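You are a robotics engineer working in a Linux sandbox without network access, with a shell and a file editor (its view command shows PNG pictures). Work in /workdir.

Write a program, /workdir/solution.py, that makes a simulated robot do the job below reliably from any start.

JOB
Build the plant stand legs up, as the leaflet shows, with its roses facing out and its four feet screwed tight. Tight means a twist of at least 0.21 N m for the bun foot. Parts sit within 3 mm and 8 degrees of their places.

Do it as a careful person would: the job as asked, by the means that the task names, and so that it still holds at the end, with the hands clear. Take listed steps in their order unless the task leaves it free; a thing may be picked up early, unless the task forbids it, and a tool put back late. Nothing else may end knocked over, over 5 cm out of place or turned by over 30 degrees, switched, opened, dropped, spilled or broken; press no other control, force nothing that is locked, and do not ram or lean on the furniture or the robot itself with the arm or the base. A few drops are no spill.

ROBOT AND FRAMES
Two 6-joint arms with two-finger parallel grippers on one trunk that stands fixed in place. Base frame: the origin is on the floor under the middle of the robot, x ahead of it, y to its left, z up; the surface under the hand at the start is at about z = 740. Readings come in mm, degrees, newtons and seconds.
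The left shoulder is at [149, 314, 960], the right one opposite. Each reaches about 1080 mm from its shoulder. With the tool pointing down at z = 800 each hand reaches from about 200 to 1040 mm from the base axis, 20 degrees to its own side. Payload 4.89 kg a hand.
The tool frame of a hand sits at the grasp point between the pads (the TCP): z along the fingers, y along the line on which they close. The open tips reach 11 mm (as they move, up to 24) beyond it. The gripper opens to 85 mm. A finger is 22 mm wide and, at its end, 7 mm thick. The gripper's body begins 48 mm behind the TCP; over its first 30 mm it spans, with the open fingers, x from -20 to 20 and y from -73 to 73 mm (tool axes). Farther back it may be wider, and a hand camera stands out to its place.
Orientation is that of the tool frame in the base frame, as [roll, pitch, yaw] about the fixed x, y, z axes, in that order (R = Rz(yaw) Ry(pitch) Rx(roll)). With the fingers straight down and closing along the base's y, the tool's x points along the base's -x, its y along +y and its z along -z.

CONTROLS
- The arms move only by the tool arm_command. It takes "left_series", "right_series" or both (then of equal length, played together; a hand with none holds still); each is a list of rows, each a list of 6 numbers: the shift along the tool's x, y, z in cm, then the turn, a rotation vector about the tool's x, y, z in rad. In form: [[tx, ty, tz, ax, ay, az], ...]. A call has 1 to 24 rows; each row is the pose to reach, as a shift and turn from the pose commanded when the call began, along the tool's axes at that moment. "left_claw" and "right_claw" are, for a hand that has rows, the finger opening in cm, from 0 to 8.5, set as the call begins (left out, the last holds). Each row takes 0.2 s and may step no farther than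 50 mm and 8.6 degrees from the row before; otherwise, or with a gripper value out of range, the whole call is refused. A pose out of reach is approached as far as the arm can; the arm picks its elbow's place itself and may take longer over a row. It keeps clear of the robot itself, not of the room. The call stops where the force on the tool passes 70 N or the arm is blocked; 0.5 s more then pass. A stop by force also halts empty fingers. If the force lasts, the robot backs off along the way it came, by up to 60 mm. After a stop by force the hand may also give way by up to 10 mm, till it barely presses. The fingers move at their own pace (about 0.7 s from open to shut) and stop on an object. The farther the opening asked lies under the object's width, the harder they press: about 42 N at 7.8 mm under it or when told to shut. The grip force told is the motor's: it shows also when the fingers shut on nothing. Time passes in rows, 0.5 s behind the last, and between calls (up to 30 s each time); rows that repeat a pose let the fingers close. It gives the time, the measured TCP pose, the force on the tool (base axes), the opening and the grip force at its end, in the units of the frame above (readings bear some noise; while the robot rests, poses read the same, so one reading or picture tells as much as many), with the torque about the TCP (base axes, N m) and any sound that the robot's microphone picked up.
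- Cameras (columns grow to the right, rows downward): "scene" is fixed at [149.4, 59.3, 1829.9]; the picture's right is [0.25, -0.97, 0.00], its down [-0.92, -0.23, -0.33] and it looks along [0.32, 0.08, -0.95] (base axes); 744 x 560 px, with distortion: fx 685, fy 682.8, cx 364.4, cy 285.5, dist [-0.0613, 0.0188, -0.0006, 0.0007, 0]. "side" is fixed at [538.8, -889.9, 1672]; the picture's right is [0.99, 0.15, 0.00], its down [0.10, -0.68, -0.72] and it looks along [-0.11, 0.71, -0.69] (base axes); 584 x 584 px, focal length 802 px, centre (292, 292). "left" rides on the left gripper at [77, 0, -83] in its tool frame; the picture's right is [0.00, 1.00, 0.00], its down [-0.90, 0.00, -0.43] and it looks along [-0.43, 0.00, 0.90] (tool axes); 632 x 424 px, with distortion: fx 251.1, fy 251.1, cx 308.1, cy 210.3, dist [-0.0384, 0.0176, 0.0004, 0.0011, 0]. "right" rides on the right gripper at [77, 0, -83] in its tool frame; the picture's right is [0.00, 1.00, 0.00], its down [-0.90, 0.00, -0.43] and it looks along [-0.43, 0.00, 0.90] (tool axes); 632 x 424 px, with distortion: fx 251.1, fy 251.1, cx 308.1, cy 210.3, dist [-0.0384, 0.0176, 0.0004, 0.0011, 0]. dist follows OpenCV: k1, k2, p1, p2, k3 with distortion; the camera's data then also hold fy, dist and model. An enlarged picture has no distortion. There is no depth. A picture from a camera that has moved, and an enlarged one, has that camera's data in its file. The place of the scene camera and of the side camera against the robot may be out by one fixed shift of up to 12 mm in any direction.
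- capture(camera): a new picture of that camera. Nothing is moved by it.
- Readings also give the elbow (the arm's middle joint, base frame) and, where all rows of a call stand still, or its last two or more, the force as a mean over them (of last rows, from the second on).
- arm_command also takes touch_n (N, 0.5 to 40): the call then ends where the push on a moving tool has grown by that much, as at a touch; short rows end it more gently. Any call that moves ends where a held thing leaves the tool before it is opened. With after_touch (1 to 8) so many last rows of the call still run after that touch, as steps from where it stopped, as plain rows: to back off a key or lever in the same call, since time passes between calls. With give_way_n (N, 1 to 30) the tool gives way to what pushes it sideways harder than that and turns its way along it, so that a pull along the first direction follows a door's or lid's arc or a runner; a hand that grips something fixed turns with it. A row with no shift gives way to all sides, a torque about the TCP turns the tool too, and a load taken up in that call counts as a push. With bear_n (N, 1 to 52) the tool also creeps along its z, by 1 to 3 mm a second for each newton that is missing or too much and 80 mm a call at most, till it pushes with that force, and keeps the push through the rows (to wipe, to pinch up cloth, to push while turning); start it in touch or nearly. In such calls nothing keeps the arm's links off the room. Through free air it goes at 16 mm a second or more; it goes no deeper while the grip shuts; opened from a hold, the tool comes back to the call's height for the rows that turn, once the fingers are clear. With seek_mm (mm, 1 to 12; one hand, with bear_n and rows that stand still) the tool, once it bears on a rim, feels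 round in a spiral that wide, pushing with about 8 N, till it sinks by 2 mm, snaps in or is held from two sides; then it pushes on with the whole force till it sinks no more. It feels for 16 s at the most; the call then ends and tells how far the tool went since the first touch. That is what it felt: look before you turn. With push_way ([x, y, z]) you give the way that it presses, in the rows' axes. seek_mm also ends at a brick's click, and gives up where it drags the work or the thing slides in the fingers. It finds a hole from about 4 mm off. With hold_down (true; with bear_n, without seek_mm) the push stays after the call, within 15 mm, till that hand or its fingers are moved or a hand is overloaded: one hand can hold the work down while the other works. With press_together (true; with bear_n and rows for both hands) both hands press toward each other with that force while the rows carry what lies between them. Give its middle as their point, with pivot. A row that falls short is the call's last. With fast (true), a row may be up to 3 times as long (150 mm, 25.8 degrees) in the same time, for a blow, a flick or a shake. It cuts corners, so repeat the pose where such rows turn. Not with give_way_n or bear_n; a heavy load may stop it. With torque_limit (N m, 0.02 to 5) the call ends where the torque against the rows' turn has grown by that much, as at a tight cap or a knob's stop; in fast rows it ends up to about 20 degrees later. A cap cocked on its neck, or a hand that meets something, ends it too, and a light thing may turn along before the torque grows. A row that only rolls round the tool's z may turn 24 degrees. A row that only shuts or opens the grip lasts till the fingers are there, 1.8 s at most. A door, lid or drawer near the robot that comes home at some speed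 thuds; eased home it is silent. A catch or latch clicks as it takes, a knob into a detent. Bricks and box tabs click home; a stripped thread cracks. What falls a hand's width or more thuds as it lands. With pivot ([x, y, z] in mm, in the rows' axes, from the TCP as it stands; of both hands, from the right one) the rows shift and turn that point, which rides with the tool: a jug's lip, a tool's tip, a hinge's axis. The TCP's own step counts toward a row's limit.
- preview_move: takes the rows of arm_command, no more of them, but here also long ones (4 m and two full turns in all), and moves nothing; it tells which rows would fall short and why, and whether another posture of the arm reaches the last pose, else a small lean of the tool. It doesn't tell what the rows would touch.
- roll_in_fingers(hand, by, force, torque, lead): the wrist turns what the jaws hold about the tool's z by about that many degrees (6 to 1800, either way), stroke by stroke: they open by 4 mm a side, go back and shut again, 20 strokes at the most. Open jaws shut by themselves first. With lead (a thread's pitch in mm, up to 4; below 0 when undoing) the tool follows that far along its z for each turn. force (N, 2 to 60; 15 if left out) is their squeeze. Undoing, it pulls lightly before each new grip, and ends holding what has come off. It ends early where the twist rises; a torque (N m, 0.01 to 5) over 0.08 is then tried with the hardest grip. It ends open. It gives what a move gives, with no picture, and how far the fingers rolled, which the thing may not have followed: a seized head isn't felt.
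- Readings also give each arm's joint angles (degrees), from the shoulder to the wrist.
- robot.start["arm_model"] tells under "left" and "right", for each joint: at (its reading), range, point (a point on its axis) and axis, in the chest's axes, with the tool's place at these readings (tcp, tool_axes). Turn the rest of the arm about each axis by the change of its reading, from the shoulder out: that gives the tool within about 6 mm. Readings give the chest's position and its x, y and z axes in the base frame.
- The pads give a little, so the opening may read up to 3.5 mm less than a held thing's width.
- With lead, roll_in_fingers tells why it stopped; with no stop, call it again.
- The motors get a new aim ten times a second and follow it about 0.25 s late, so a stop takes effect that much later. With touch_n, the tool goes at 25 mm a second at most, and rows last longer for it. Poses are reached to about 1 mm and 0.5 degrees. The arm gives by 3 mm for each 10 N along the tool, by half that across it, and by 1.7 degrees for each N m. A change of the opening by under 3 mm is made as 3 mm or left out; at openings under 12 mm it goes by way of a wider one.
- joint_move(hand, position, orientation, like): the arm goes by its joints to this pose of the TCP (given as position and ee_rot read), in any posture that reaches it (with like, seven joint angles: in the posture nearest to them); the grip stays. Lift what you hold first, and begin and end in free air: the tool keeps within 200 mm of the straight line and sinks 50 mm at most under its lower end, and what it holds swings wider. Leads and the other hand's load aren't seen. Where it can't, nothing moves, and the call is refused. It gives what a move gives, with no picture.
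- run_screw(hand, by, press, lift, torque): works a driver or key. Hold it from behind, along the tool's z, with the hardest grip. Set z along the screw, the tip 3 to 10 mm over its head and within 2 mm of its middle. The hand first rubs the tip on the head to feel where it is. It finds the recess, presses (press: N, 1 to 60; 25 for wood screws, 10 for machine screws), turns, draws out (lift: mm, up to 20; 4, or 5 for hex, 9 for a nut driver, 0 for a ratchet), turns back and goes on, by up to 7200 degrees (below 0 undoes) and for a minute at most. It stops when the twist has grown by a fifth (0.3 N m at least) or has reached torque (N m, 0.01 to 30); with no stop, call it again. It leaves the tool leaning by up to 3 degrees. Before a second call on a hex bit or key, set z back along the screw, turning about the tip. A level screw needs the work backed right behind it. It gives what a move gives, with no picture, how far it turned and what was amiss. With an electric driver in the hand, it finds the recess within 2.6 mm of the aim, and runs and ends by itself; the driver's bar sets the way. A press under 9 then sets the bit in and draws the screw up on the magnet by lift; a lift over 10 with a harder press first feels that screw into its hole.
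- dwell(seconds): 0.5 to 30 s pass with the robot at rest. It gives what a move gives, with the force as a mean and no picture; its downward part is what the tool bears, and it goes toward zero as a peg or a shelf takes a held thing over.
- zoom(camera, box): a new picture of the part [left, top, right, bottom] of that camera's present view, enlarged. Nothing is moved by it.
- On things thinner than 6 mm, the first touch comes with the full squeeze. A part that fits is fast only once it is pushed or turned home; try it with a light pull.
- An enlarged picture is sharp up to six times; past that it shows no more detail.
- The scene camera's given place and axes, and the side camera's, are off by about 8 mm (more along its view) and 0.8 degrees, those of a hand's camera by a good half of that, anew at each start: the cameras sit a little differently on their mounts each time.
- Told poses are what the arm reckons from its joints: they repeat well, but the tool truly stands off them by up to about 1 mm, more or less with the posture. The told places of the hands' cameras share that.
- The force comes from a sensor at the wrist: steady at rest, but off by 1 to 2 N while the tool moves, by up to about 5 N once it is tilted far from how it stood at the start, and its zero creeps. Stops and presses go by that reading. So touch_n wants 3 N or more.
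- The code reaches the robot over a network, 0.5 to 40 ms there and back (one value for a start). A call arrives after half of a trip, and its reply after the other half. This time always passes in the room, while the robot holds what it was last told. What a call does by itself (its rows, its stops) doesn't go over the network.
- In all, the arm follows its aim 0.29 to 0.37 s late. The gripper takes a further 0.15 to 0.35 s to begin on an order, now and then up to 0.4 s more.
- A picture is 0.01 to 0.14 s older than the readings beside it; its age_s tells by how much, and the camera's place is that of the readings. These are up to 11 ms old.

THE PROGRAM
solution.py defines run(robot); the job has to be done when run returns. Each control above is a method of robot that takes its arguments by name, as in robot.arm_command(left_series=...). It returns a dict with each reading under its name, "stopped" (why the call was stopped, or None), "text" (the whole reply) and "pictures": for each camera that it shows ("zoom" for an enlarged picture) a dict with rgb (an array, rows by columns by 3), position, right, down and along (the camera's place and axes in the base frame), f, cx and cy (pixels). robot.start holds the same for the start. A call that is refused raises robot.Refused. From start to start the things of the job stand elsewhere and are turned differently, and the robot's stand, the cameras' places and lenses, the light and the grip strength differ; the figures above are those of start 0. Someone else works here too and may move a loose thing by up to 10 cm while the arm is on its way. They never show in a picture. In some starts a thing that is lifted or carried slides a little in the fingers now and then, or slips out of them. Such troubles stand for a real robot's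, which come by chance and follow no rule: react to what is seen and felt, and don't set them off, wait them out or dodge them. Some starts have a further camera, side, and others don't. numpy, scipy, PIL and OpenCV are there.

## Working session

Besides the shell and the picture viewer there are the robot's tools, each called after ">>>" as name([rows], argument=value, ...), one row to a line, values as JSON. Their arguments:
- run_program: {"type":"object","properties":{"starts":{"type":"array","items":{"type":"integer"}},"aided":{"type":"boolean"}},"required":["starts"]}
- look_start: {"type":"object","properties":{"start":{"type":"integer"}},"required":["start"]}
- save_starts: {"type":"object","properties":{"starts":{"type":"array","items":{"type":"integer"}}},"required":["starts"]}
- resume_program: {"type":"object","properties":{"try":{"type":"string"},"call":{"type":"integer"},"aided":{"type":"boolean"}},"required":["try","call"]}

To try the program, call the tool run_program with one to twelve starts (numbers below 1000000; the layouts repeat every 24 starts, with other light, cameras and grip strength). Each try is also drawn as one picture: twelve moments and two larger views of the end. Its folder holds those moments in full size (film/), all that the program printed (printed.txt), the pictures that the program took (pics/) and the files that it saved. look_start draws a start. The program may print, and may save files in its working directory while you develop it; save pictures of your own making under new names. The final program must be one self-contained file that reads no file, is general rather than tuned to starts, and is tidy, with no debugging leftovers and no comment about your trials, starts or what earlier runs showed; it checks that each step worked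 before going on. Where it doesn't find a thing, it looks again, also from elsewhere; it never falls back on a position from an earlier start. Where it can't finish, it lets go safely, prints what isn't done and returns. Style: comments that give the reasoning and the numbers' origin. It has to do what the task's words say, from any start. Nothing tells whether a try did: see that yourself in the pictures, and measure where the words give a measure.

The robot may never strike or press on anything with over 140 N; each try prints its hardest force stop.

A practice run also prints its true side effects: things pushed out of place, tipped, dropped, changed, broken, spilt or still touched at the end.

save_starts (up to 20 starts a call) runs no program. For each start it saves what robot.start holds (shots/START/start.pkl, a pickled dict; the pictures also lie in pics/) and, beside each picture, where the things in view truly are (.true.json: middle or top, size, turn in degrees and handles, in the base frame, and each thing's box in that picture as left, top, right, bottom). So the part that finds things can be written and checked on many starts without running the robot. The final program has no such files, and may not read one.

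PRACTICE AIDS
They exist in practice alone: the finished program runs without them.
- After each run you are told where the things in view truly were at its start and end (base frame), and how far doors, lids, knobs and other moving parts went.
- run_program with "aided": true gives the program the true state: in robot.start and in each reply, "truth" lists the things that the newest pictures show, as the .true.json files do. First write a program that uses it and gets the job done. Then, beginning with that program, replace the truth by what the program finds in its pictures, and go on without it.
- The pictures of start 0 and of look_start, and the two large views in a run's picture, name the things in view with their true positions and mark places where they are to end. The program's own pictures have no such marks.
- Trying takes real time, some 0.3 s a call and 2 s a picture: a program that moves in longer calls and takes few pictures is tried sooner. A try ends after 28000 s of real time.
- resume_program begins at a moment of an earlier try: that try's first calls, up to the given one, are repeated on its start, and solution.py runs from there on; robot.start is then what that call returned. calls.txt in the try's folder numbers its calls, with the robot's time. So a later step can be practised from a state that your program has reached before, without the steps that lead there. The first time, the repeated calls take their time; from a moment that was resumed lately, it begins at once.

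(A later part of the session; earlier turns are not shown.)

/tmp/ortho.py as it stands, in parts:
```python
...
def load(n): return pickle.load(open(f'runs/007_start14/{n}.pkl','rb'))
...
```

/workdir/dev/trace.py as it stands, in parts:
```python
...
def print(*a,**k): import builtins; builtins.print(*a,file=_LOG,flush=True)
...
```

```bash
cd /workdir && cat src/90_build.py
```

```text
# ---------------------------------------------------------------- putting the stand together

TIGHT = 0.3     # N m; the 0.21 asked for, and three times the torque sensor's scatter
PITCH = 1.0     # of the rods' M6 thread


def rods_at(kind, seat):
    """The rods that tell where a part goes. A rail's far rod is behind the fingers; the other three stand in for it."""
    if kind is RAILS:
        return [T[:3, 3] for T in at_corners(0)]
    return apply(seat, [[-ROD_PITCH, 0, 0], [ROD_PITCH, 0, 0]] if kind is APRONS else [[0, 0, 0]])


class Builder(Handler):
    """Takes the parts from the bench to their seats."""

    def sight_stand(self, hand):
        """Follow small shifts of the stand, if enough of it shows; tightening a foot turns it by some degrees."""
        site, view = self.site, self.look(hand)
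        rails = [part for part in site.built_in() if part.kind is RAILS]
        shape, place, own = (CROSS, rails[0].seat, rails) if len(rails) == 2 else (STAND, LEVEL, [site.stand])
        others = screens(site.things, site.stand.middle, *own)
        for mm, degrees, reach in ((2, 0.7, 4), (5, 3, 12), (8, 5, 22)):
            T, support = fit([view], shape, site.stand.pose @ place, lying_freedom(mm, degrees), reach, others)
            if support > 0.6 and len(Edges(view, shape, T, 1.2, others).points) > 60:
                site.move_stand(T @ inverse(place))
                return

    def sight_built(self, hand, part, fresh=False):
        """Measure where a part sits on the stand, and if it is fresh there, which way round; gives whether it was found."""
        site, kind = self.site, part.kind
        view, others = self.look(hand, part.pose, part.shape.bounds), site.screens(part)
        freedom, reach = spreads([1, 1, 4 if fresh else 0.2], [0.1, 0.1, 4]), 10 if fresh else 3
        # A block is free to spin on its rod.
        for spin in range(0, 90, 10) if kind is BLOCKS else [0]:
            T, support = fit([view], part.shape, part.pose @ turn("z", spin), freedom, reach, others)
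            if support > kind.least + 0.2 * (spin > 0):
                break
        else:
            return False
        part.pose = right_way_round(view, kind, T, others) if fresh or spin else T
        part.place = inverse(site.stand.pose) @ part.pose
        # One picture tells the height to about 3 mm. A block that has a tongue in a slot can neither turn far nor come off.
        off, turned = apart(part.seat, part.place)
        joined = kind is BLOCKS and any(t.kind is APRONS and norm(t.middle - part.middle) < 90 for t in site.built_in())
        if (off > 7 or turned > 8) and not joined:
            part.seat = None
            raise Trouble(f"a {kind.name} doesn't sit as it should")
        return True

    def sight_tips(self, hand, rods):
        """The stand's pose as the tips of these rods show it."""
        site = self.site
        views, others = [], site.screens(site.stand)
        for rod in rods:
            T = site.stand.pose @ shift(*rod[:2], ROD_TIP)
            if self.rig.lens(hand).shows(T[:3, 3], 12):
                views.append(self.look(hand, T, box(-3, 3, -3, 3, -14, 0)))
        freedom = spreads([2, 2, 0.1], [0.02, 0.02, 0.5 * (len(views) > 1)])
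        T, support = fit(views, TIPS, site.stand.pose, freedom, 4, others) if views else (None, 0.0)
        if support < 0.5:
            raise Trouble("the stand is no longer where it was")
        return T

    def sight_seat(self, hand, kind, seat):
        """The pose that a part takes at a seat, measured on the very rods or slots that it goes onto."""
        if kind is not APRONS:
            return self.sight_tips(hand, rods_at(kind, seat)) @ seat
        blocks = [min(self.site.of(BLOCKS), key=lambda b: norm(b.seat[:3, 3] - rod)) for rod in rods_at(kind, seat)]
        if not all([self.sight_built(hand, block) for block in blocks]):
            raise Trouble("a corner block is no longer where it was")
        # The tongues reach into the slots from 16 to 12 mm off the rods.
        ends = [apply(block.pose, slot) for block, slot in zip(blocks, ([14, 0, 0], [0, 14, 0]))]
        T = self.site.stand.pose @ seat
        twist = heading(ends[1] - ends[0]) - heading(T[:3, 0])
        return shift(*np.mean(ends, 0)[:2], T[2, 3]) @ turn("z", twist) @ shift(*-T[:3, 3]) @ T

    def aiming_pose(self, hand, seat, hover):
        """A pose beside `hover` from which neither the fingers nor their part hide what it goes onto."""
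        def merit(offset):
            tool = shift(*offset) @ hover
            lens = self.rig.lens(hand, tool)
            seen = lens.shows(marks, 12) & in_sight(lens.eye, marks, [(fingers, tool, 3.0), (load.part.shape, tool @ load.seated, 2.0)])
            # Should the part fall, it is easier to get at beside the stand than inside it.
            return seen.mean() - 0.002 * norm(offset) + 0.002 * offset @ unit(stand[:3, :3] @ seat[:3, 3] * [1, 1, 0])

        load, stand = self.site.loads[hand], self.site.stand.pose
        fingers, kind = Shape(hidden=finger_boxes(self.rig.opening(hand))), load.part.kind
        ring = (BOARD + BLOCK_HEIGHT, 16) if kind is APRONS else (ROD_TIP, 7)
        marks = apply(stand, np.vstack([ring_marks(*rod[:2], *ring, 1, 8)[:, :3] for rod in rods_at(kind, seat)]))
        across = hover[:3, 1]
        offsets = [y * across + x * np.cross(across, UP) for y in (-40, 40, -58, 58) for x in (0, -25, 25)]
        room, skin = self._room(hand, NO_ARM), self._skin(hand, None)
        poses = (shift(*offset) @ hover for offset in sorted(offsets, key=merit, reverse=True))
        return next((T for T in poses if room.gap_along([T], skin) > 0), hover)

    def take_aim(self, hand, seat, spin, high):
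        """Measure the held part and its seat from the same place, so that the camera's errors cancel."""
        site, load = self.site, self.site.loads[hand]
        self.check_hold(hand, True)
        hover = load.tool_for(raised(site.stand.pose @ seat @ spin, high))
        self.travel(hand, self.aiming_pose(hand, seat, hover), below=high)
        self.check_hold(hand, self.sight_held(hand, closely=True))
        self.sight_stand(hand)
        return self.sight_seat(hand, load.part.kind, seat) @ spin

    def release_height(self, hand, pose, high):
        """How far above its seat a part has to be let go, as it now sits in the fingers, for the hand to stay clear."""
        load = self.site.loads[hand]
        room, tool = self._room(hand, NO_ARM), load.tool_for(pose)
        # A rail is let go just short of where the two notches can catch, so that it is free to find its way.
        for early in [RAIL_HEIGHT + 1.5] if load.part.kind is RAILS else EARLY.get(load.part.kind, [0]):
            way = [raised(tool, h) for h in np.linspace(early, high, 9)]
            gap = min(room.gap_along(way, hand_skin(opening)) for opening in (load.hold.width, load.hold.opening))
            if gap > (1.5 if 0 < early < 12 else -1.5):
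                return early
        raise Stuck(f"the {load.part.kind.name} sits too badly in the fingers")

    def start_on(self, hand, pose, mouth, feel):
        """Bring a part down past the rods' tips or the slots' rims; gives whether it went in."""
        rig, load = self.rig, self.site.loads[hand]
        tool, kind = load.tool_for(pose), load.part.kind
        self.move(hand, raised(tool, rig.pose(hand)[2, 3] - tool[2, 3]))
        if kind is APRONS and rig.glide(hand, raised(tool, mouth + 35), 20.0):
            return False
        offset = self.line_up(hand, raised(tool, mouth + 5))
        if offset is None:
            return False
        free_torque = rig.torque(hand) if kind in LONG else None
        rig.glide(hand, raised(tool, mouth - (10.5 if kind is RAILS else 8)) @ offset, 1.5, touch_n=5)
        if feel and kind not in LONG and rig.pose(hand)[2, 3] - tool[2, 3] > mouth - 4:
            rig.bear_down(hand, 12, np.zeros((2, 3)), seek_mm=3)
        if rig.pose(hand)[2, 3] - tool[2, 3] > mouth - 4:
            return False
        # A long part that catches at one end tips in the fingers, which takes 0.2 N m, before the force tells.
        return kind not in LONG or abs((rig.torque(hand) - free_torque) @ tool[:3, 1]) < 0.13

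    def lower(self, hand, pose, early):
        """Let a part that has been started slide down till it is `early` short of its seat, or can go on alone."""
        rig, load = self.rig, self.site.loads[hand]

        def left():
            return (rig.pose(hand) @ load.seated)[2, 3] - pose[2, 3] - early

        for nudge in ring_marks(0, 0, 3, 1.0, 1, 7)[[0, 3, 6, 2, 5, 1, 4, 0], :3]:
            stopped = left() > 6 and rig.glide(hand, raised(rig.aim[hand], 4 - left()), 5.0, touch_n=14)
            if not stopped:
                rig.glide(hand, raised(rig.aim[hand], -left() - 2 * (early == 0)), 1.5, touch_n=6)
            if left() > 3 and load.part.kind is not APRONS:
                self.sight_held(hand)
            if left() < 3 or left() + early < EARLY.get(load.part.kind, [0])[-1]:
                return
            # A tip or an edge has caught inside; ease off and come down a little to one side.
            self.move(hand, shift(*nudge) @ rig.aim[hand])
        raise Stuck(f"the {load.part.kind.name} sticks above its seat")

    def feel_top(self, hand, point, over, forces=()):
        """How far a part's top is above the point where it belongs, felt with shut fingers that start `over` it.

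        While it stands proud, they rub it down with these forces in turn.
        """
        rig, tool = self.rig, self.rig.aim[hand]
        lowest_tip = [np.clip(-200 * tool[2, 0], -11, 11), 0, tip_reach(0)]
        tool = shift(*point - apply(tool, lowest_tip)) @ tool
        self.move(hand, raised(rig.aim[hand], tool[2, 3] + over - rig.aim[hand][2, 3]), 12.0)
        self.move(hand, raised(tool, over))
        rig.grip(hand, 0)
        rig.glide(hand, raised(tool, -4), 1.5, touch_n=4)
        for force in forces:
            if rig.pose(hand)[2, 3] - tool[2, 3] < 2.5:
                break
            # The circle is wider than the play on the rods, the joints' sticking and the arm's give together.
            rig.bear_down(hand, force, np.vstack([ring_marks(0, 0, 0, 3.5, 1, 10)[:, :3]] * 2 + [np.zeros((2, 3))]))
        proud = rig.pose(hand)[2, 3] - tool[2, 3]
        self.move(hand, raised(tool, over), 12.0)
        return proud

    def press_home(self, hand, pose, load, early):
        """Press an apron or a rail onto its seat; gives whether it is down."""
        kind = load.part.kind
        # The rods leave room over an apron only where it was held; the upper rail is pressed on the crossing.
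        along = apply(inverse(load.seated), [0, 0, tip_reach(0)])[0]
        point = apply(pose, [0.0 if pose[2, 2] < 0 else along, 0, 0])
        point[2] = apply(pose, kind.shape.hull)[:, 2].max()
        return self.feel_top(hand, point, early + 8, (6, 10, 16)) < 2.5

    def roll(self, hand, pose, way):
        """Turn a foot on (way 1) or off (-1) till it stops or comes free; gives the reason for the stop."""
        rig = self.rig
        # The thread takes four turns, and a call makes about three.
        for _ in range(4):
            stopped = rig.call("roll_in_fingers", hand=hand, by=1800 * way, force=20, lead=PITCH * way,
                               torque=TIGHT if way > 0 else 3 * TIGHT)["stopped"]
            rig.aim[hand] = rig.pose(hand)
            if stopped:
                return stopped
            # The strokes drift off the foot's axis.
            self.move(hand, shift(*pose[:2, 3] - rig.aim[hand][:2, 3]) @ rig.aim[hand])
        return ""

    def screw(self, hand, pose):
        """Screw on a foot that has been started on its rod; if it doesn't end tight and down on the rail, take it off again."""
        rig, load = self.rig, self.site.loads[hand]
        rig.glide(hand, raised(rig.aim[hand], -4), 1.0, touch_n=4)
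        del self.site.loads[hand]
        tight, tool = "torque asked" in self.roll(hand, pose, 1), rig.aim[hand]
        proud = self.feel_top(hand, pose[:3, 3] + FOOT_HEIGHT * UP, 20)
        if not tight or proud > 2:
            rig.grip(hand, load.hold.opening)
            self.move(hand, shift(*load.tool_for(raised(pose, proud))[:3, 3] - tool[:3, 3]) @ tool, 5.0)
            self.roll(hand, pose, -1)
            rig.grip(hand, load.hold.shut)
            self.site.loads[hand] = load
            raise BadHold("a bun foot doesn't screw down")

    def thread(self, hand, seat, spin):
        """Start the held part on its rods or in its slots, and lower it or screw it down."""
        rig, site, load = self.rig, self.site, self.site.loads[hand]
        kind = load.part.kind
        high = ROD_TIP + SIGHT - seat_height(kind, seat)
        for attempt in range(3):
            pose = self.take_aim(hand, seat, spin, high)
            early = self.release_height(hand, site.stand.pose @ seat @ spin, high)
            if self.start_on(hand, pose, BLOCK_HEIGHT if kind is APRONS else high - SIGHT, attempt > 0):
                return self.screw(hand, pose) if kind is FEET else self.lower(hand, pose, early)
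            self.move(hand, raised(rig.aim[hand], pose[2, 3] + high - load.part.pose[2, 3]), 18.0)
        raise Stuck(f"the {kind.name} doesn't go on")

    def put_on(self, grip, seat):
        """Put the held part on its seat, and make sure by touch and by sight that it is there."""
        rig, site, hand = self.rig, self.site, grip.hand
        load, part = site.loads[hand], site.loads[hand].part
        kind, spin = part.kind, inverse(site.stand.pose @ seat) @ grip.pose
        try:
            self.thread(hand, seat, spin)
        except Dropped:
            # A part that was already lined up has most likely fallen onto its seat.
            if kind is FEET or norm((part.pose - site.stand.pose @ seat)[:2, 3]) > 6:
                raise
            part.lost = False
        pose = site.stand.pose @ seat @ spin
        site.loads.pop(hand, None)
        rig.grip(hand, load.hold.opening)
        # The rods keep the hand off blocks and legs, which have nothing to catch on.
        down = kind not in LONG or self.press_home(hand, pose, load, part.pose[2, 3] - pose[2, 3])
        part.seat = part.place = seat
        site.move_stand(site.stand.pose)
        above = load.tool_for(pose)[2, 3] + ROD_TIP + SIGHT - seat_height(kind, seat) - 30
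        self.move(hand, raised(rig.aim[hand], max(above - rig.aim[hand][2, 3], 20)), 18.0)
        self.sight_stand(hand)
        if not (kind is FEET or self.sight_built(hand, part, fresh=True) and down):
            part.seat, part.lost = None, True
            raise Trouble(f"the {kind.name} isn't down on its seat")

    def lift_clear(self):
        """Raise each busy hand, with what it holds, over what is near it."""
        rig, site = self.rig, self.site
        site.forget_lost()
        for hand in HANDS:
            if not self.parked[hand]:
                lowest = apply(rig.pose(hand), self._skin(hand, None))[:, 2].min()
                near = norm(rig.pose(hand)[:2, 3] - site.stand.pose[:2, 3]) < 170
                rise = site.bench[2, 3] + (ROD_TIP + 25 if near else 30) - lowest
                if rise > 0:
                    rig.glide(hand, raised(rig.pose(hand), rise), 12.0)

    def recover(self, troubles):
        """Get the hands clear and empty; unless only a hold was bad, look over the bench anew."""
        self.lift_clear()
        if self.site.loads and len(troubles) > 1:
            self.survey(True)
        for hand in list(self.site.loads):
            self.put_back(hand)
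        if not all(isinstance(trouble, BadHold) for trouble in troubles):
            self.survey(True)

    def advance(self, kind, seats):
        """Make one move toward filling one of these seats."""
        site = self.site
        if not site.loose(kind):
            site.refuted.clear()
            raise Trouble(f"a {kind.name} is not to be found")
        busy = next((hand for hand in HANDS if not self.parked[hand]), None)
        plan = Planner(self.rig, site).next_move(site.loose(kind), seats, busy)
        if not plan:
            for part in site.loose(kind):
                site.refute(part)
            raise Trouble(f"no hand can get at a {kind.name}")
        part, pick, put, seat = plan
        try:
            if self.pick(part, pick):
                if seat is not None:
                    self.put_on(put, seat)
                else:
                    self.rake(put) if isinstance(put, Stroke) else self.set_down(put)
        except Trouble as trouble:
            if not isinstance(trouble, (BadHold, Dropped)):
                part.mishaps.append((pick.hand, pick.hold))
            elif isinstance(trouble, Stuck):
                site.mishaps.append((pick.hand, pick.hold, seat.tobytes()))
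            raise

    def steps_left(self):
        """The leaflet's steps that aren't finished: the kind of part, its free seats, and how many are to go on."""
        for kind, seats, count in STEPS:
            taken = [part.seat for part in self.site.built_in() if part.kind is kind]
            done = sum(any(T is seat for seat in seats) for T in taken)
            if done < count:
                # The second rail goes across the first.
                yield kind, [seat for seat in seats if not any(T[:3, 0] @ seat[:3, 0] > 0.9 for T in taken)], count - done

    def build(self):
        """Work through the steps; give up when many moves and troubles in a row bring nothing."""
        most, effort, troubles = 0, 0, []
        for kind, seats, _ in iter(lambda: next(self.steps_left(), None), None):
            built = len(self.site.built_in())
            most, effort = max(most, built), 0 if built > most else effort + (3 if troubles else 1)
            if effort > 50:
                return
            try:
                if troubles:
                    self.recover(troubles)
                    troubles = []
                else:
                    self.advance(kind, seats)
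            except (Trouble, ValueError, cv2.error) as trouble:
                # A picture that the fitting can make nothing of is a trouble like any other.
                print(trouble)
                troubles.append(trouble)

    def stand_down(self):
        """Leave both hands empty and away from the work."""
        self.lift_clear()
        for step, hands in ((self.put_back, list(self.site.loads)), (self.park, HANDS)):
            for hand in hands:
                try:
                    step(hand)
                except Trouble as trouble:
                    print(trouble)


def run(robot):
    builder = Builder(robot)
    try:
        builder.calibrate()
        builder.survey(False)
        builder.build()
    except Trouble as trouble:
        print(trouble)
    builder.stand_down()
    left = [f"{count} x {kind.name}" for kind, _, count in builder.steps_left()]
    print("Not done; still to go on: " + ", ".join(left) if left else "The stand is built and its feet are tight.")
```

```bash
cd /workdir && awk '/c383|c395/{f=1} f{print} /c470/{exit}' runs/037_start40/printed.txt | cut -c1-200 | head -70; sed -n 1,75p src/25_parts.py
```

```text
# ---------------------------------------------------------------- the kit
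# Sizes were measured in calibrated hand-camera pictures. Each frame has its origin in the middle of
# the underside, as the part stands in the finished piece.

ROD_PITCH = 72.0        # the rods stand this far from the top's middle, along both of its sides
BOARD, ROD_TIP = 16.0, 175.0
BLOCK_HEIGHT, APRON_HEIGHT, LEG_HEIGHT, RAIL_HEIGHT, FOOT_HEIGHT = 40.0, 39.0, 95.0, 12.0, 27.0
RAIL_HOLE = ROD_PITCH * 2 ** 0.5
CORNERS = [(-1, -1), (1, -1), (1, 1), (-1, 1)]

RODS = [(ROD_PITCH * x, ROD_PITCH * y, [(BOARD, 3), (ROD_TIP - 1, 3), (ROD_TIP, 2)]) for x, y in CORNERS]

STAND = Shape(
    boxes=[box(-100, 100, -100, 100, 0, BOARD)], turned=RODS,
    marks=[line_marks((90 * a[0], 90 * a[1], BOARD), (90 * b[0], 90 * b[1], BOARD), UP, 4)
           for a, b in zip(CORNERS, CORNERS[1:] + CORNERS[:1])]
    + [ring_marks(ROD_PITCH * x, ROD_PITCH * y, ROD_TIP, 2, 1, 10) for x, y in CORNERS],
    step=7, bevel=1.5)

# All of the stand but the bare pine of its face.
STAND_RIM = Shape(turned=RODS, hidden=[
    np.sort(apply(turn("z", a), box(-100, 100, 90, 100, 0, BOARD)), 0) for a in (0, 90, 180, 270)])

TIPS = Shape(
    turned=[(ROD_PITCH * x, ROD_PITCH * y, [(ROD_TIP - 40, 3), (ROD_TIP - 1, 3), (ROD_TIP, 2)]) for x, y in CORNERS],
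    marks=[ring_marks(ROD_PITCH * x, ROD_PITCH * y, ROD_TIP, 2, 1, 12) for x, y in CORNERS], step=1.5)

# The slots, 7.2 wide and 6 deep, open toward +x and +y.
BLOCK = Shape(
    boxes=[box(-16, 10, -16, 10, 0, 40), box(10, 16, -16, -3.6, 0, 40),
           box(-16, -3.6, 10, 16, 0, 40), box(3.6, 16, 3.6, 16, 0, 40)],
    marks=[ring_marks(0, 0, BLOCK_HEIGHT, 3.8, 1), ring_marks(0, 0, 0, 3.8, -1)], step=2)
SLOT_RIMS = Shape(hidden=BLOCK.boxes, marks=[
    line_marks((*a[::order], BLOCK_HEIGHT), (*b[::order], BLOCK_HEIGHT), UP, 0.8) for order in (1, -1)
    for a, b in (((10, -3), (10, 3)), ((11, -3.6), (15, -3.6)), ((11, 3.6), (15, 3.6)))])

# The rose and two rows of beads stand out on the side toward -y, where they blur the long edges.
APRON = Shape(
    boxes=[box(-55, 55, -6, 6, 0, APRON_HEIGHT), box(-60, 60, -3.1, 3.1, 0, APRON_HEIGHT)],
    hidden=[box(-53, 53, -8, -5, 0, 7), box(-53, 53, -8, -5, 32, APRON_HEIGHT), box(-30, 30, -10, -5, 11, 28)],
    marks=[line_marks((x, -2.5, z), (x, 2.5, z), facing * UP, 1) for x in (-54.5, 54.5) for z, facing in ((APRON_HEIGHT, 1), (0, -1))],
    step=2.5, bevel=0.8)
APRON_BODY = Shape(hidden=APRON.boxes[:1])

LEG = Shape(
    turned=[(0, 0, [(0, 13.6), (1.3, 15), (5.5, 15), (7, 14), (9, 15), (11.8, 15.4), (14.6, 15), (17.3, 13.8), (20, 15),
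                    (23, 15.4), (26, 14.8), (29, 13), (36, 14.3), (55, 13.3), (74, 11.7), (77, 10.8), (79.5, 12.4),
                    (82, 12.9), (84.5, 12.4), (87, 11), (93.7, 11), (95, 9.8)])],
    marks=[ring_marks(0, 0, LEG_HEIGHT, 3.9, 1), ring_marks(0, 0, 0, 3.9, -1)])

# The notch, half as deep as the rail, is on top.
RAIL = Shape(
    boxes=[box(-114, -10.3, -10, 10, 0, 12), box(10.3, 114, -10, 10, 0, 12), box(-10.3, 10.3, -10, 10, 0, 5.8)],
    marks=[ring_marks(side * RAIL_HOLE, 0, z, 3.8, facing)
           for side in (1, -1) for z, facing in ((RAIL_HEIGHT, 1), (0, -1))], step=4)

CROSS = Shape(boxes=[box(-114, 114, -10, 10, 0, 12), box(-10, 10, -114, 114, 0, 12)], step=4)

# The ring on top is the rim of the brown felt pad.
FOOT = Shape(
    turned=[(0, 0, [(0, 9.8), (3, 12.5), (8, 15.7), (17.5, 16.1), (21, 15.2), (24, 13.1), (26.5, 9.4)])],
    marks=[ring_marks(0, 0, 26.5, 8.1, 1, 30), ring_marks(0, 0, 0, 3.5, -1)], step=2.5)

# The two holders that the kit comes on: a board with pegs for legs, a rack with stops for aprons.
PEG_BOARD = Shape(boxes=[box(-60, 60, -60, 60, 0, 9)], step=5,
                  hidden=[box(-3, 3, -3, 3, 9, 31) + [36 * x, 36 * y, 0] for x, y in CORNERS])
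RACK = Shape(boxes=[box(-128.2, 128.2, -40, 40, 0, 6)], step=5,
             hidden=[box(-3, 3, -5, 5, 6, 16) + [x + 13 * side, 34 * y, 0] for x in (-105, -35, 35, 105) for side, y in CORNERS])

# An A3 sheet on a board; its frame has x along the lower edge and y up the sheet. It leans 30 degrees back.
LEAFLET = Shape(boxes=[box(-210.5, 210.5, 0, 301, -3, 0)], step=8)
LEAFLET_SLOPE = 60.0
EASEL = Shape(hidden=[box(-210.5, 210.5, 0, 301, -170, 0)])
```

```bash
cd /workdir && awk '/c38[0-9] /{f=1} f{print} /c47[0-9] /{exit}' runs/037_start40/printed.txt | cut -c1-200 | head -70; cd runs/037_start40; ls | grep -E '^v0(39[5-9]|4[0-7])' | tr '\n' ' '; cat ../../dev/raw.py
```

```text
v0395_APRON.h.pkl v0398_APRON.h.pkl v0399_APRON.h.pkl v0406_APRON.pkl v0414_mosaic.pkl v0417_APRON.pkl v0423_APRON.h.pkl v0424_APRON.h.pkl v0427_APRON.h.pkl v0427_APRON.pkl v0428_APRON.h.pkl v0429_APRON.pkl v0430_APRON.pkl v0431_STAND.pkl v0432_BLOCK.pkl v0433_BLOCK.pkl v0452_APRON.h.pkl v0452_APRON.pkl v0453_APRON.h.pkl v0454_APRON.pkl v0455_APRON.pkl v0456_STAND.pkl v0457_BLOCK.pkl v0458_BLOCK.pkl """raw.py RUN:n[,n..] ... [xS] [cN] [o]  plain pictures (o: with the fitted lines)"""
import sys; sys.path.insert(0,'/workdir/dev')
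from lib import *
ims=[];labels=[]; sc=1; cols=3; ov='o' in sys.argv
for a in sys.argv[1:]:
    if a[0]=='x': sc=float(a[1:])
    elif a[0]=='c': cols=int(a[1:])
for a in sys.argv[1:]:
    if ':' not in a: continue
    r,ns=a.split(':'); run=glob.glob(f'/workdir/runs/{r.split("_")[0]}_start{r.split("_")[1]}')[0]
    for n in ns.split(','):
        fs=sorted(glob.glob(f'{run}/v{int(n):04d}*.pkl'))
        if not fs: print('none',r,n); continue
        v=load_view(fs[0]); name=fs[0].rsplit('_',1)[1][:-4].split('.')[0]
        if name=='mosaic':
            im=Image.fromarray(np.uint8(v.rgb)); im.thumbnail((int(632*sc),int(424*sc)),Image.LANCZOS)
        else: im=overlay(v,[(globals()[name],v.d['T'])] if ov else [],sc,getattr(v,'others',()))
        ims.append(im); labels.append(f'{r}:{n}')
mont(ims,min(cols,len(ims)),labels=labels)
```

```bash
cd /workdir && grep -nE 'c(39[0-9]|4[0-7][0-9]) ' runs/037_start40/printed.txt | cut -c1-190 | head -50; python3 dev/raw.py 037_40:395,399,406,417,424,428 o c3
```

```text
(no output)
```

View /workdir/pics/m.png

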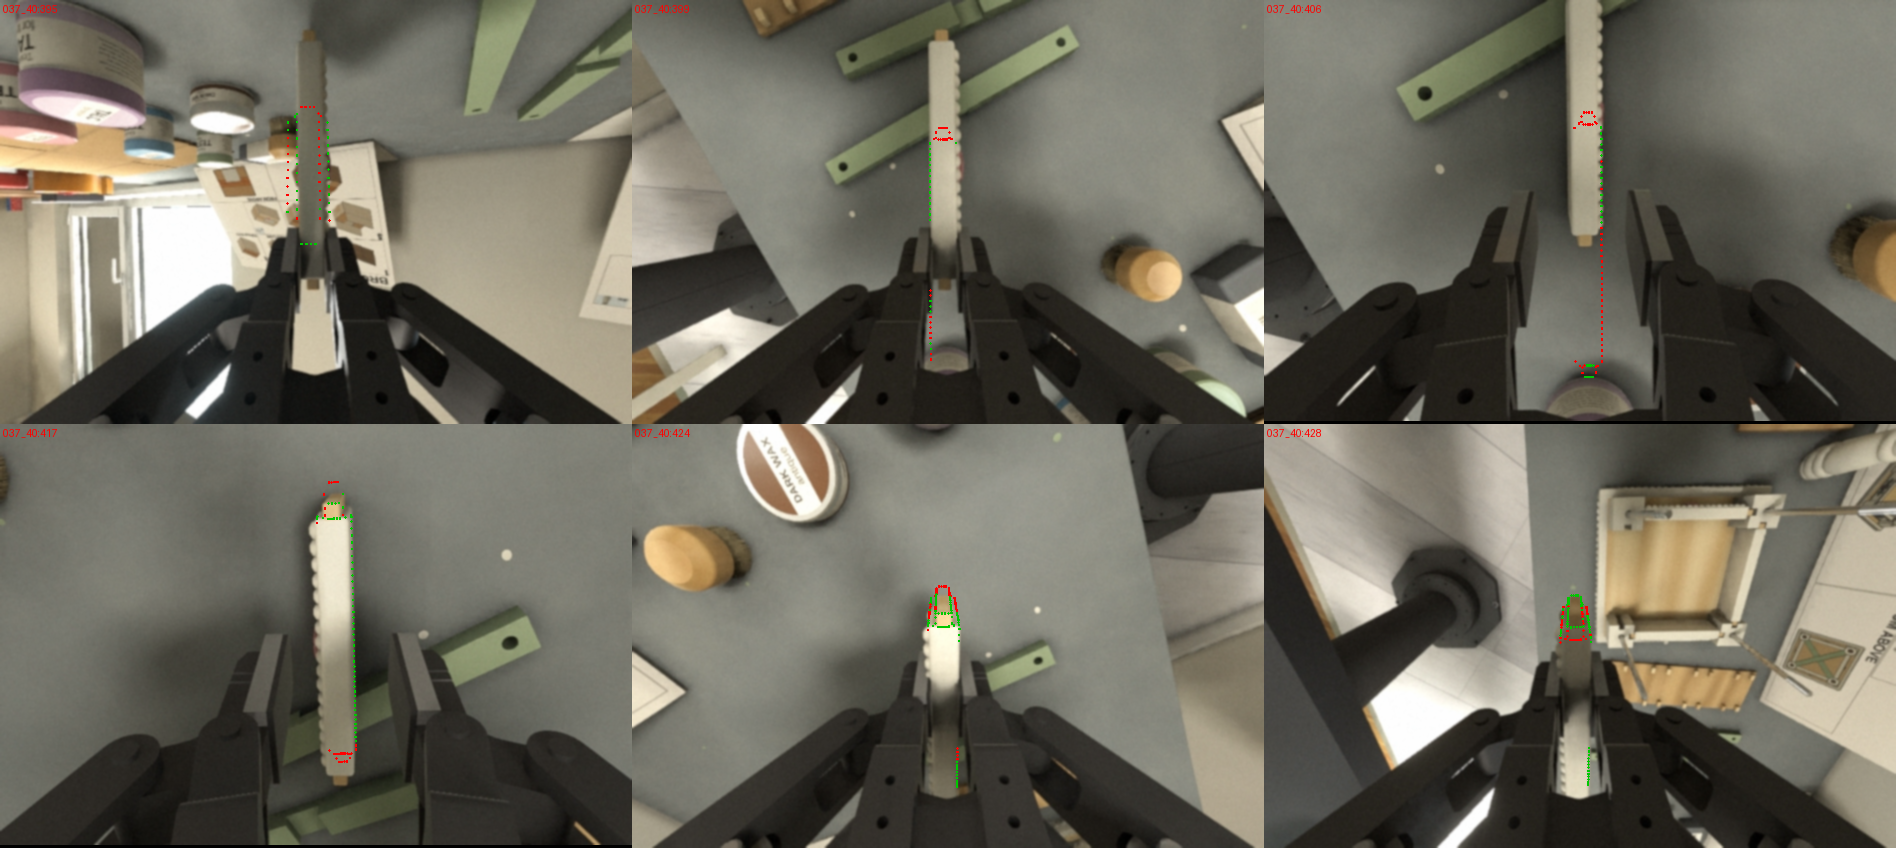

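```bash
cd /workdir && ls runs/037_start40/film | tail -5; ls runs/037_start40 | grep -v pkl; ls runs/037_start40/ | grep -E 'v04[6-9]' | tr '\n' ' '
```

```text
07_744s.png
08_921s.png
09_1077s.png
10_1400s.png
11_1784s.png
calls.txt
film
film.png
log.txt
pics
printed.txt
solution.py
v0486_STAND.pkl v0487_APRON.pkl v0489_LEG.pkl v0495_LEG.h.pkl v0497_LEG.h.pkl v0497_LEG.pkl v0498_STAND.pkl v0499_TIPS.pkl 
```

```bash
cd /workdir && python3 dev/raw.py 037_40:486,487 x1.5 c2; tail -30 runs/037_start40/log.txt | cut -c1-250; python3 - <<'E'
import json,glob
f=sorted(glob.glob('/workdir/shots/1008/*.true.json')+glob.glob('/workdir/shots/1008/pics/*.true.json'))
print(f)
d=json.load(open(f[0]))
for t in (d if isinstance(d,list) else d.get('things',d)):
    if 'apron' in str(t)[:80]: print(t)
E
```

```text
2426 c813    proud -2.0
2429 c817    fit CROSS 0.85 [-1.8  3.5 -0.   0.  -0.  -1.6]
2430 c817 PICK bun foot [783. 608. 754.] left lean 20 z 6 cost 0.8
2433 c819    fit FOOT 0.97 [ 0.8 -1.3  0.   0.  -0.   0. ]
2439 c825    held 0.96 [-1.1  0.1  0.  -0.8]
2439 c825    sight True  slip 1.1 0.8 | true-taken [0.1 0.6 0.1] true-est [1.1 0.5 0. ] tilt true 0 est 0.9 taken 0.1
2439 c825 set down at [687. -88. 741.]
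2447 c828    held 0.90 [ 1.9  0.7 -0.1  0.1]
2447 c828    sight True  slip 1.1 0.7 | true-taken [ 1.2  1.  -0.7] true-est [ 0.4  0.3 -0.7] tilt true 1 est 0.0 taken 0.7
2458 c835    fit FOOT 0.96 [-0.8  1.1  0.4 -0.  -0.1  0. ]
2458 c835 PICK bun foot [687. -88. 754.] left lean 0 z 4 cost 0.0
2459 c837    fit FOOT 0.96 [-0.9  1.4  0.   0.   0.  -0. ]
2467 c843    held 0.90 [-0.5  0.7 -0.  -1.1]
2467 c843    sight True  slip 0.8 1.2 | true-taken [-1.2  0.9  0.3] true-est [-0.8  0.2  0.4] tilt true 2 est 1.3 taken 0.2
2467 c843    aim [ 25.  -58.    0.5] open 31.4
2473 c845    held 0.90 [-0.8 -0.1 -0.3 -0.4]
2473 c845    fit FOOT 0.90 [ 0.   0.   0.   0.2 -0.1  0. ]
2473 c845    fit FOOT 0.90 [-0.   0.   0.   0.1  0.   0. ]
2473 c845    sight True C slip 1.5 2.0 | true-taken [-1.9  0.5  0.6] true-est [-0.7 -0.2  0.9] tilt true 1 est 0.8 taken 1.3
2475 c846    fit CROSS 0.49 [ 0.2  0.8 -0.  -0.   0.  -0. ]
2475 c846    fit CROSS 0.51 [ 0.2  0.9 -0.  -0.   0.   0.1]
2475 c846    fit CROSS 0.51 [ 0.2  0.9 -0.  -0.  -0.   0. ]
2475 c847    fit TIPS 0.87 [ 0.1  0.4 -0.   0.   0.  -0. ]
2488 c856    mouth True -8.1 [-2.5 -0.7 -0.3] 
2714 c860 STOP the twist at the wrist rose to the torque asked for
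2723 c866    proud -1.7
2727 c870    fit CROSS 0.30 [-3.5  4.7  0.  -0.  -0.  -0.3]
2727 c870    fit CROSS 0.65 [-7.2  5.1 -0.   0.   0.   2.6]
The stand is built and its feet are tight.
2732 c871 end cpu 147
['/workdir/shots/1008/pics/000_left.true.json', '/workdir/shots/1008/pics/000_right.true.json', '/workdir/shots/1008/pics/000_scene.true.json', '/workdir/shots/1008/pics/000_side.true.json']
{'name': 'rose apron', 'centre': [249.0, 155.0, 760.0], 'size': [120.0, 16.0, 39.0], 'yaw': 134.0, 'tilt': 0, 'foot_top_z': [740.0, 779.0], 'box': [67, 66, 128, 135]}
{'name': 'rose apron', 'centre': [375.0, -10.0, 766.0], 'size': [120.0, 16.0, 39.0], 'yaw': -90.0, 'tilt': 0, 'foot_top_z': [746.0, 785.0], 'box': [-15, 179, 72, 194]}
{'name': 'rose apron', 'centre': [445.0, -10.0, 766.0], 'size': [120.0, 16.0, 39.0], 'yaw': -90.0, 'tilt': 0, 'foot_top_z': [746.0, 785.0], 'box': [-1, 216, 87, 232]}
{'name': 'rose apron', 'centre': [511.0, -271.0, 760.0], 'size': [120.0, 16.0, 39.0], 'yaw': 161.0, 'tilt': 0, 'foot_top_z': [740.0, 779.0]}
```

View /workdir/pics/m.png

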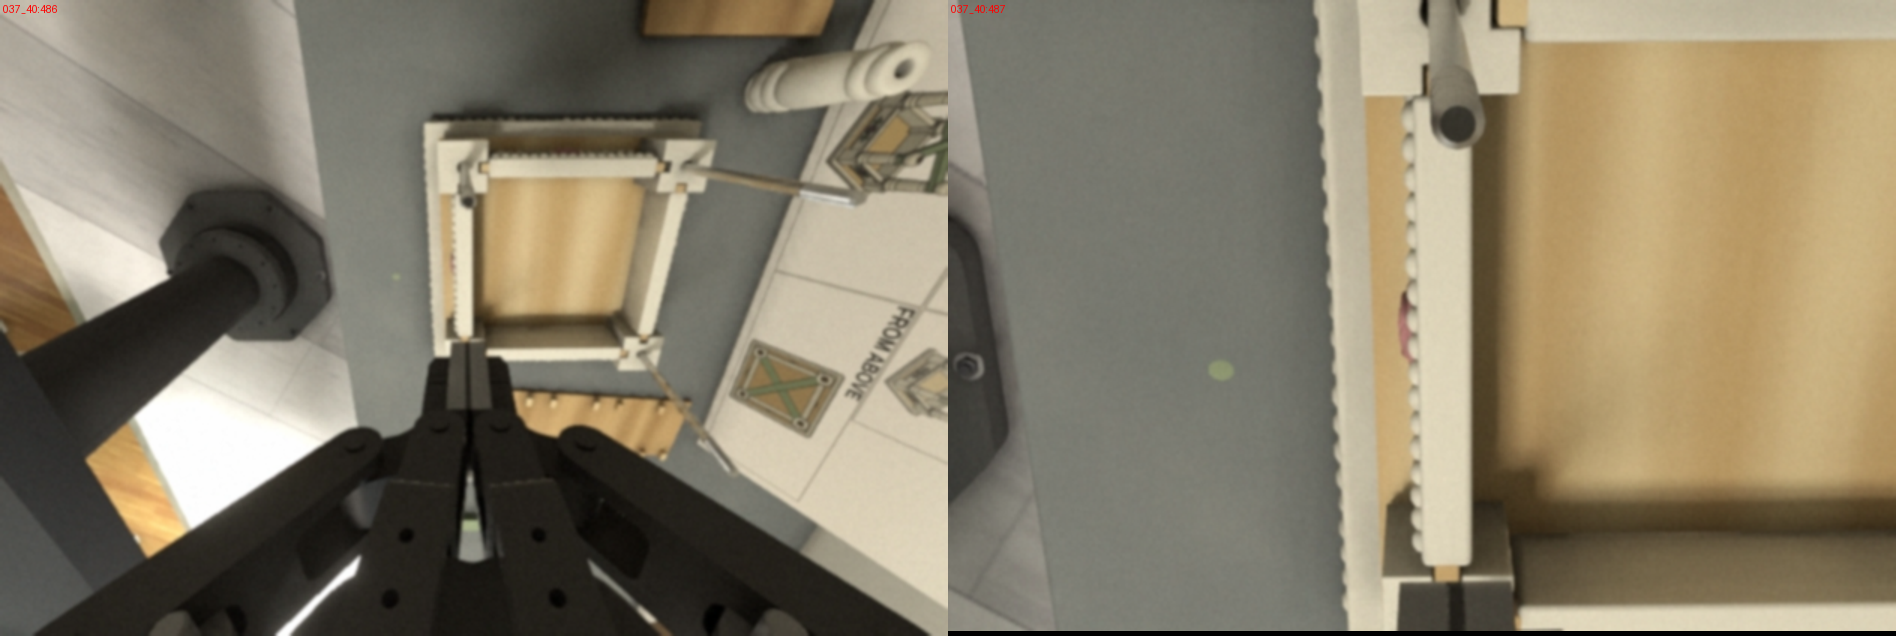

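```bash
cd /workdir && ls runs/037_start40/ | grep -E 'v03[2-9].*APRON' | tr '\n' ' '; python3 dev/raw.py 037_40:328,336,344,347,367,385 c3
```

```text
v0321_APRON.pkl v0323_APRON.pkl v0325_APRON.pkl v0330_APRON.pkl v0336_APRON.h.pkl v0338_APRON.h.pkl v0345_APRON.pkl v0349_APRON.pkl v0355_APRON.h.pkl v0367_APRON.pkl v0373_APRON.h.pkl v0376_APRON.h.pkl v0383_APRON.pkl v0388_APRON.pkl v0394_APRON.h.pkl v0395_APRON.h.pkl v0398_APRON.h.pkl v0399_APRON.h.pkl none 037_40 328
none 037_40 344
none 037_40 347
none 037_40 385
```

View /workdir/pics/m.png

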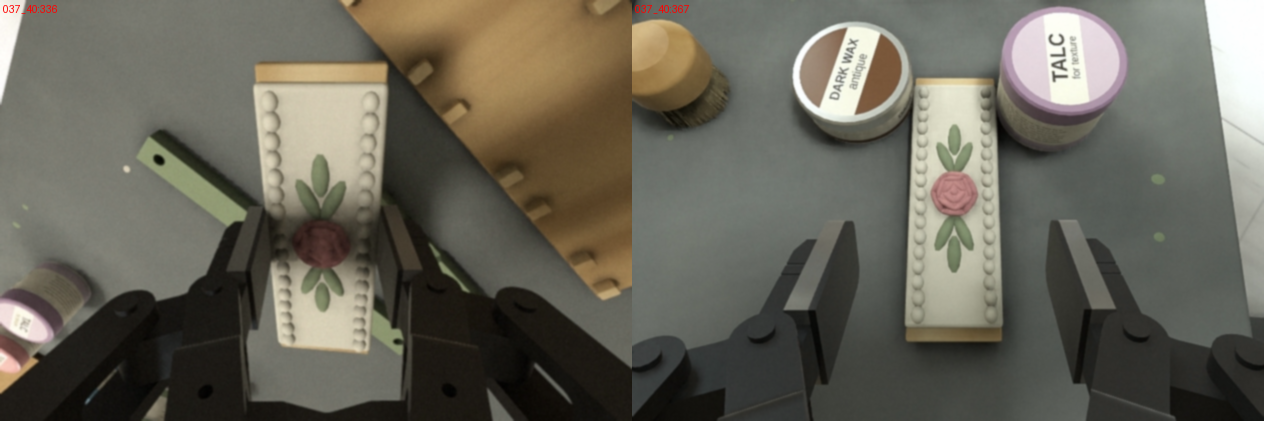

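```bash
cd /workdir && N=30 python3 dev/brief.py 037 65 67 68 69 70 | cut -c1-200 | grep -vE 'set down at|> c' ; for d in runs/037_*; do echo $d $(grep -c 'torque asked' $d/log.txt) $(grep -c 'is built' $d/log.txt); done; head -14 /tmp/fuzz.txt
```

```text
== 037_start65
    c275 proud -1.9
    c709 proud -2.4
    c742 sight True C slip 7.7 0.3
    The stand is built and its feet are tight.
    c768 end cpu 114
== 037_start67
    c221 held 0.50 [-0. 0.8 -0.2 0.1]
    c360 held 0.54 [-0.2 0.5 0.2 -0.6]
    c497 proud -1.9
    c573 proud -2.0
    c733 proud -2.0
    The stand is built and its feet are tight.
    c738 end cpu 101
== 037_start68
    c439 TROUBLE the left hand stopped: row 12 (left hand): the force on the tool changed by as much as was asked; the commanded pose now lies on the row'
    The stand is built and its feet are tight.
    c694 end cpu 79
== 037_start69
    c433 TROUBLE the stand is no longer where it was
    c568 NOTE bear 6 {} sank 11.8 [-1.6 -1.9 5.2]
    The stand is built and its feet are tight.
    c788 end cpu 108
== 037_start70
    c196 down 0.0 9.0 [0.5 0.2 1.4]
    c284 mouth False -7.7 [-0.4 -0.2 -0.4] [ 2.9 -14.7 1.4]
    The stand is built and its feet are tight.
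    c746 end cpu 99
runs/037_start38 4 1
runs/037_start40 4 1
runs/037_start50 4 1
runs/037_start54 4 1
runs/037_start57 4 1
runs/037_start58 4 1
runs/037_start63 4 1
runs/037_start65 4 1
runs/037_start67 4 1
runs/037_start68 4 1
runs/037_start69 4 1
runs/037_start70 4 1
0 corner block on rod up [-72.  72.  55.] l20>20(4) up l20>20(6) T=1
1 apron on rod up [-74.   0.  52.] l0>0(3) up l0>0(5) T=1
2 leg on rod up [-72.  72. 116.] l0>0(0) up l0>0(1) T=1
3 cross rail on rod up [  0.   0. 166.] l0>0(0) up l0>0(0) T=0
4 cross rail on rod down [  0.   0. 181.] l0>0(1) down l0>0(2) T=0
5 bun foot on rod up [-72.  72. 198.] r0>0(0) up l0>0(0) T=1
6 corner block inside side [  5. -19.  32.] Tr0>0(0) side r-50>40(6) T=17
7 apron inside up [-24.  43.  36.] FAIL -7.4 T=285
8 leg inside down [ 44. -13.  64.] r-45>-45(3) down r-60>28(3) end r47>-45(3) T=4
9 no room
10 no room
11 bun foot inside end [-45.  -0.  32.] FAIL -6.5 T=209
12 corner block askew ask [  69. -125.   30.] apronr-25>-25(2) up Tr-14>28(1) down r20>20(5) T=61
13 apron askew end [-110.  117.   62.] r60>-25(3) up r0>0(3) T=1
```

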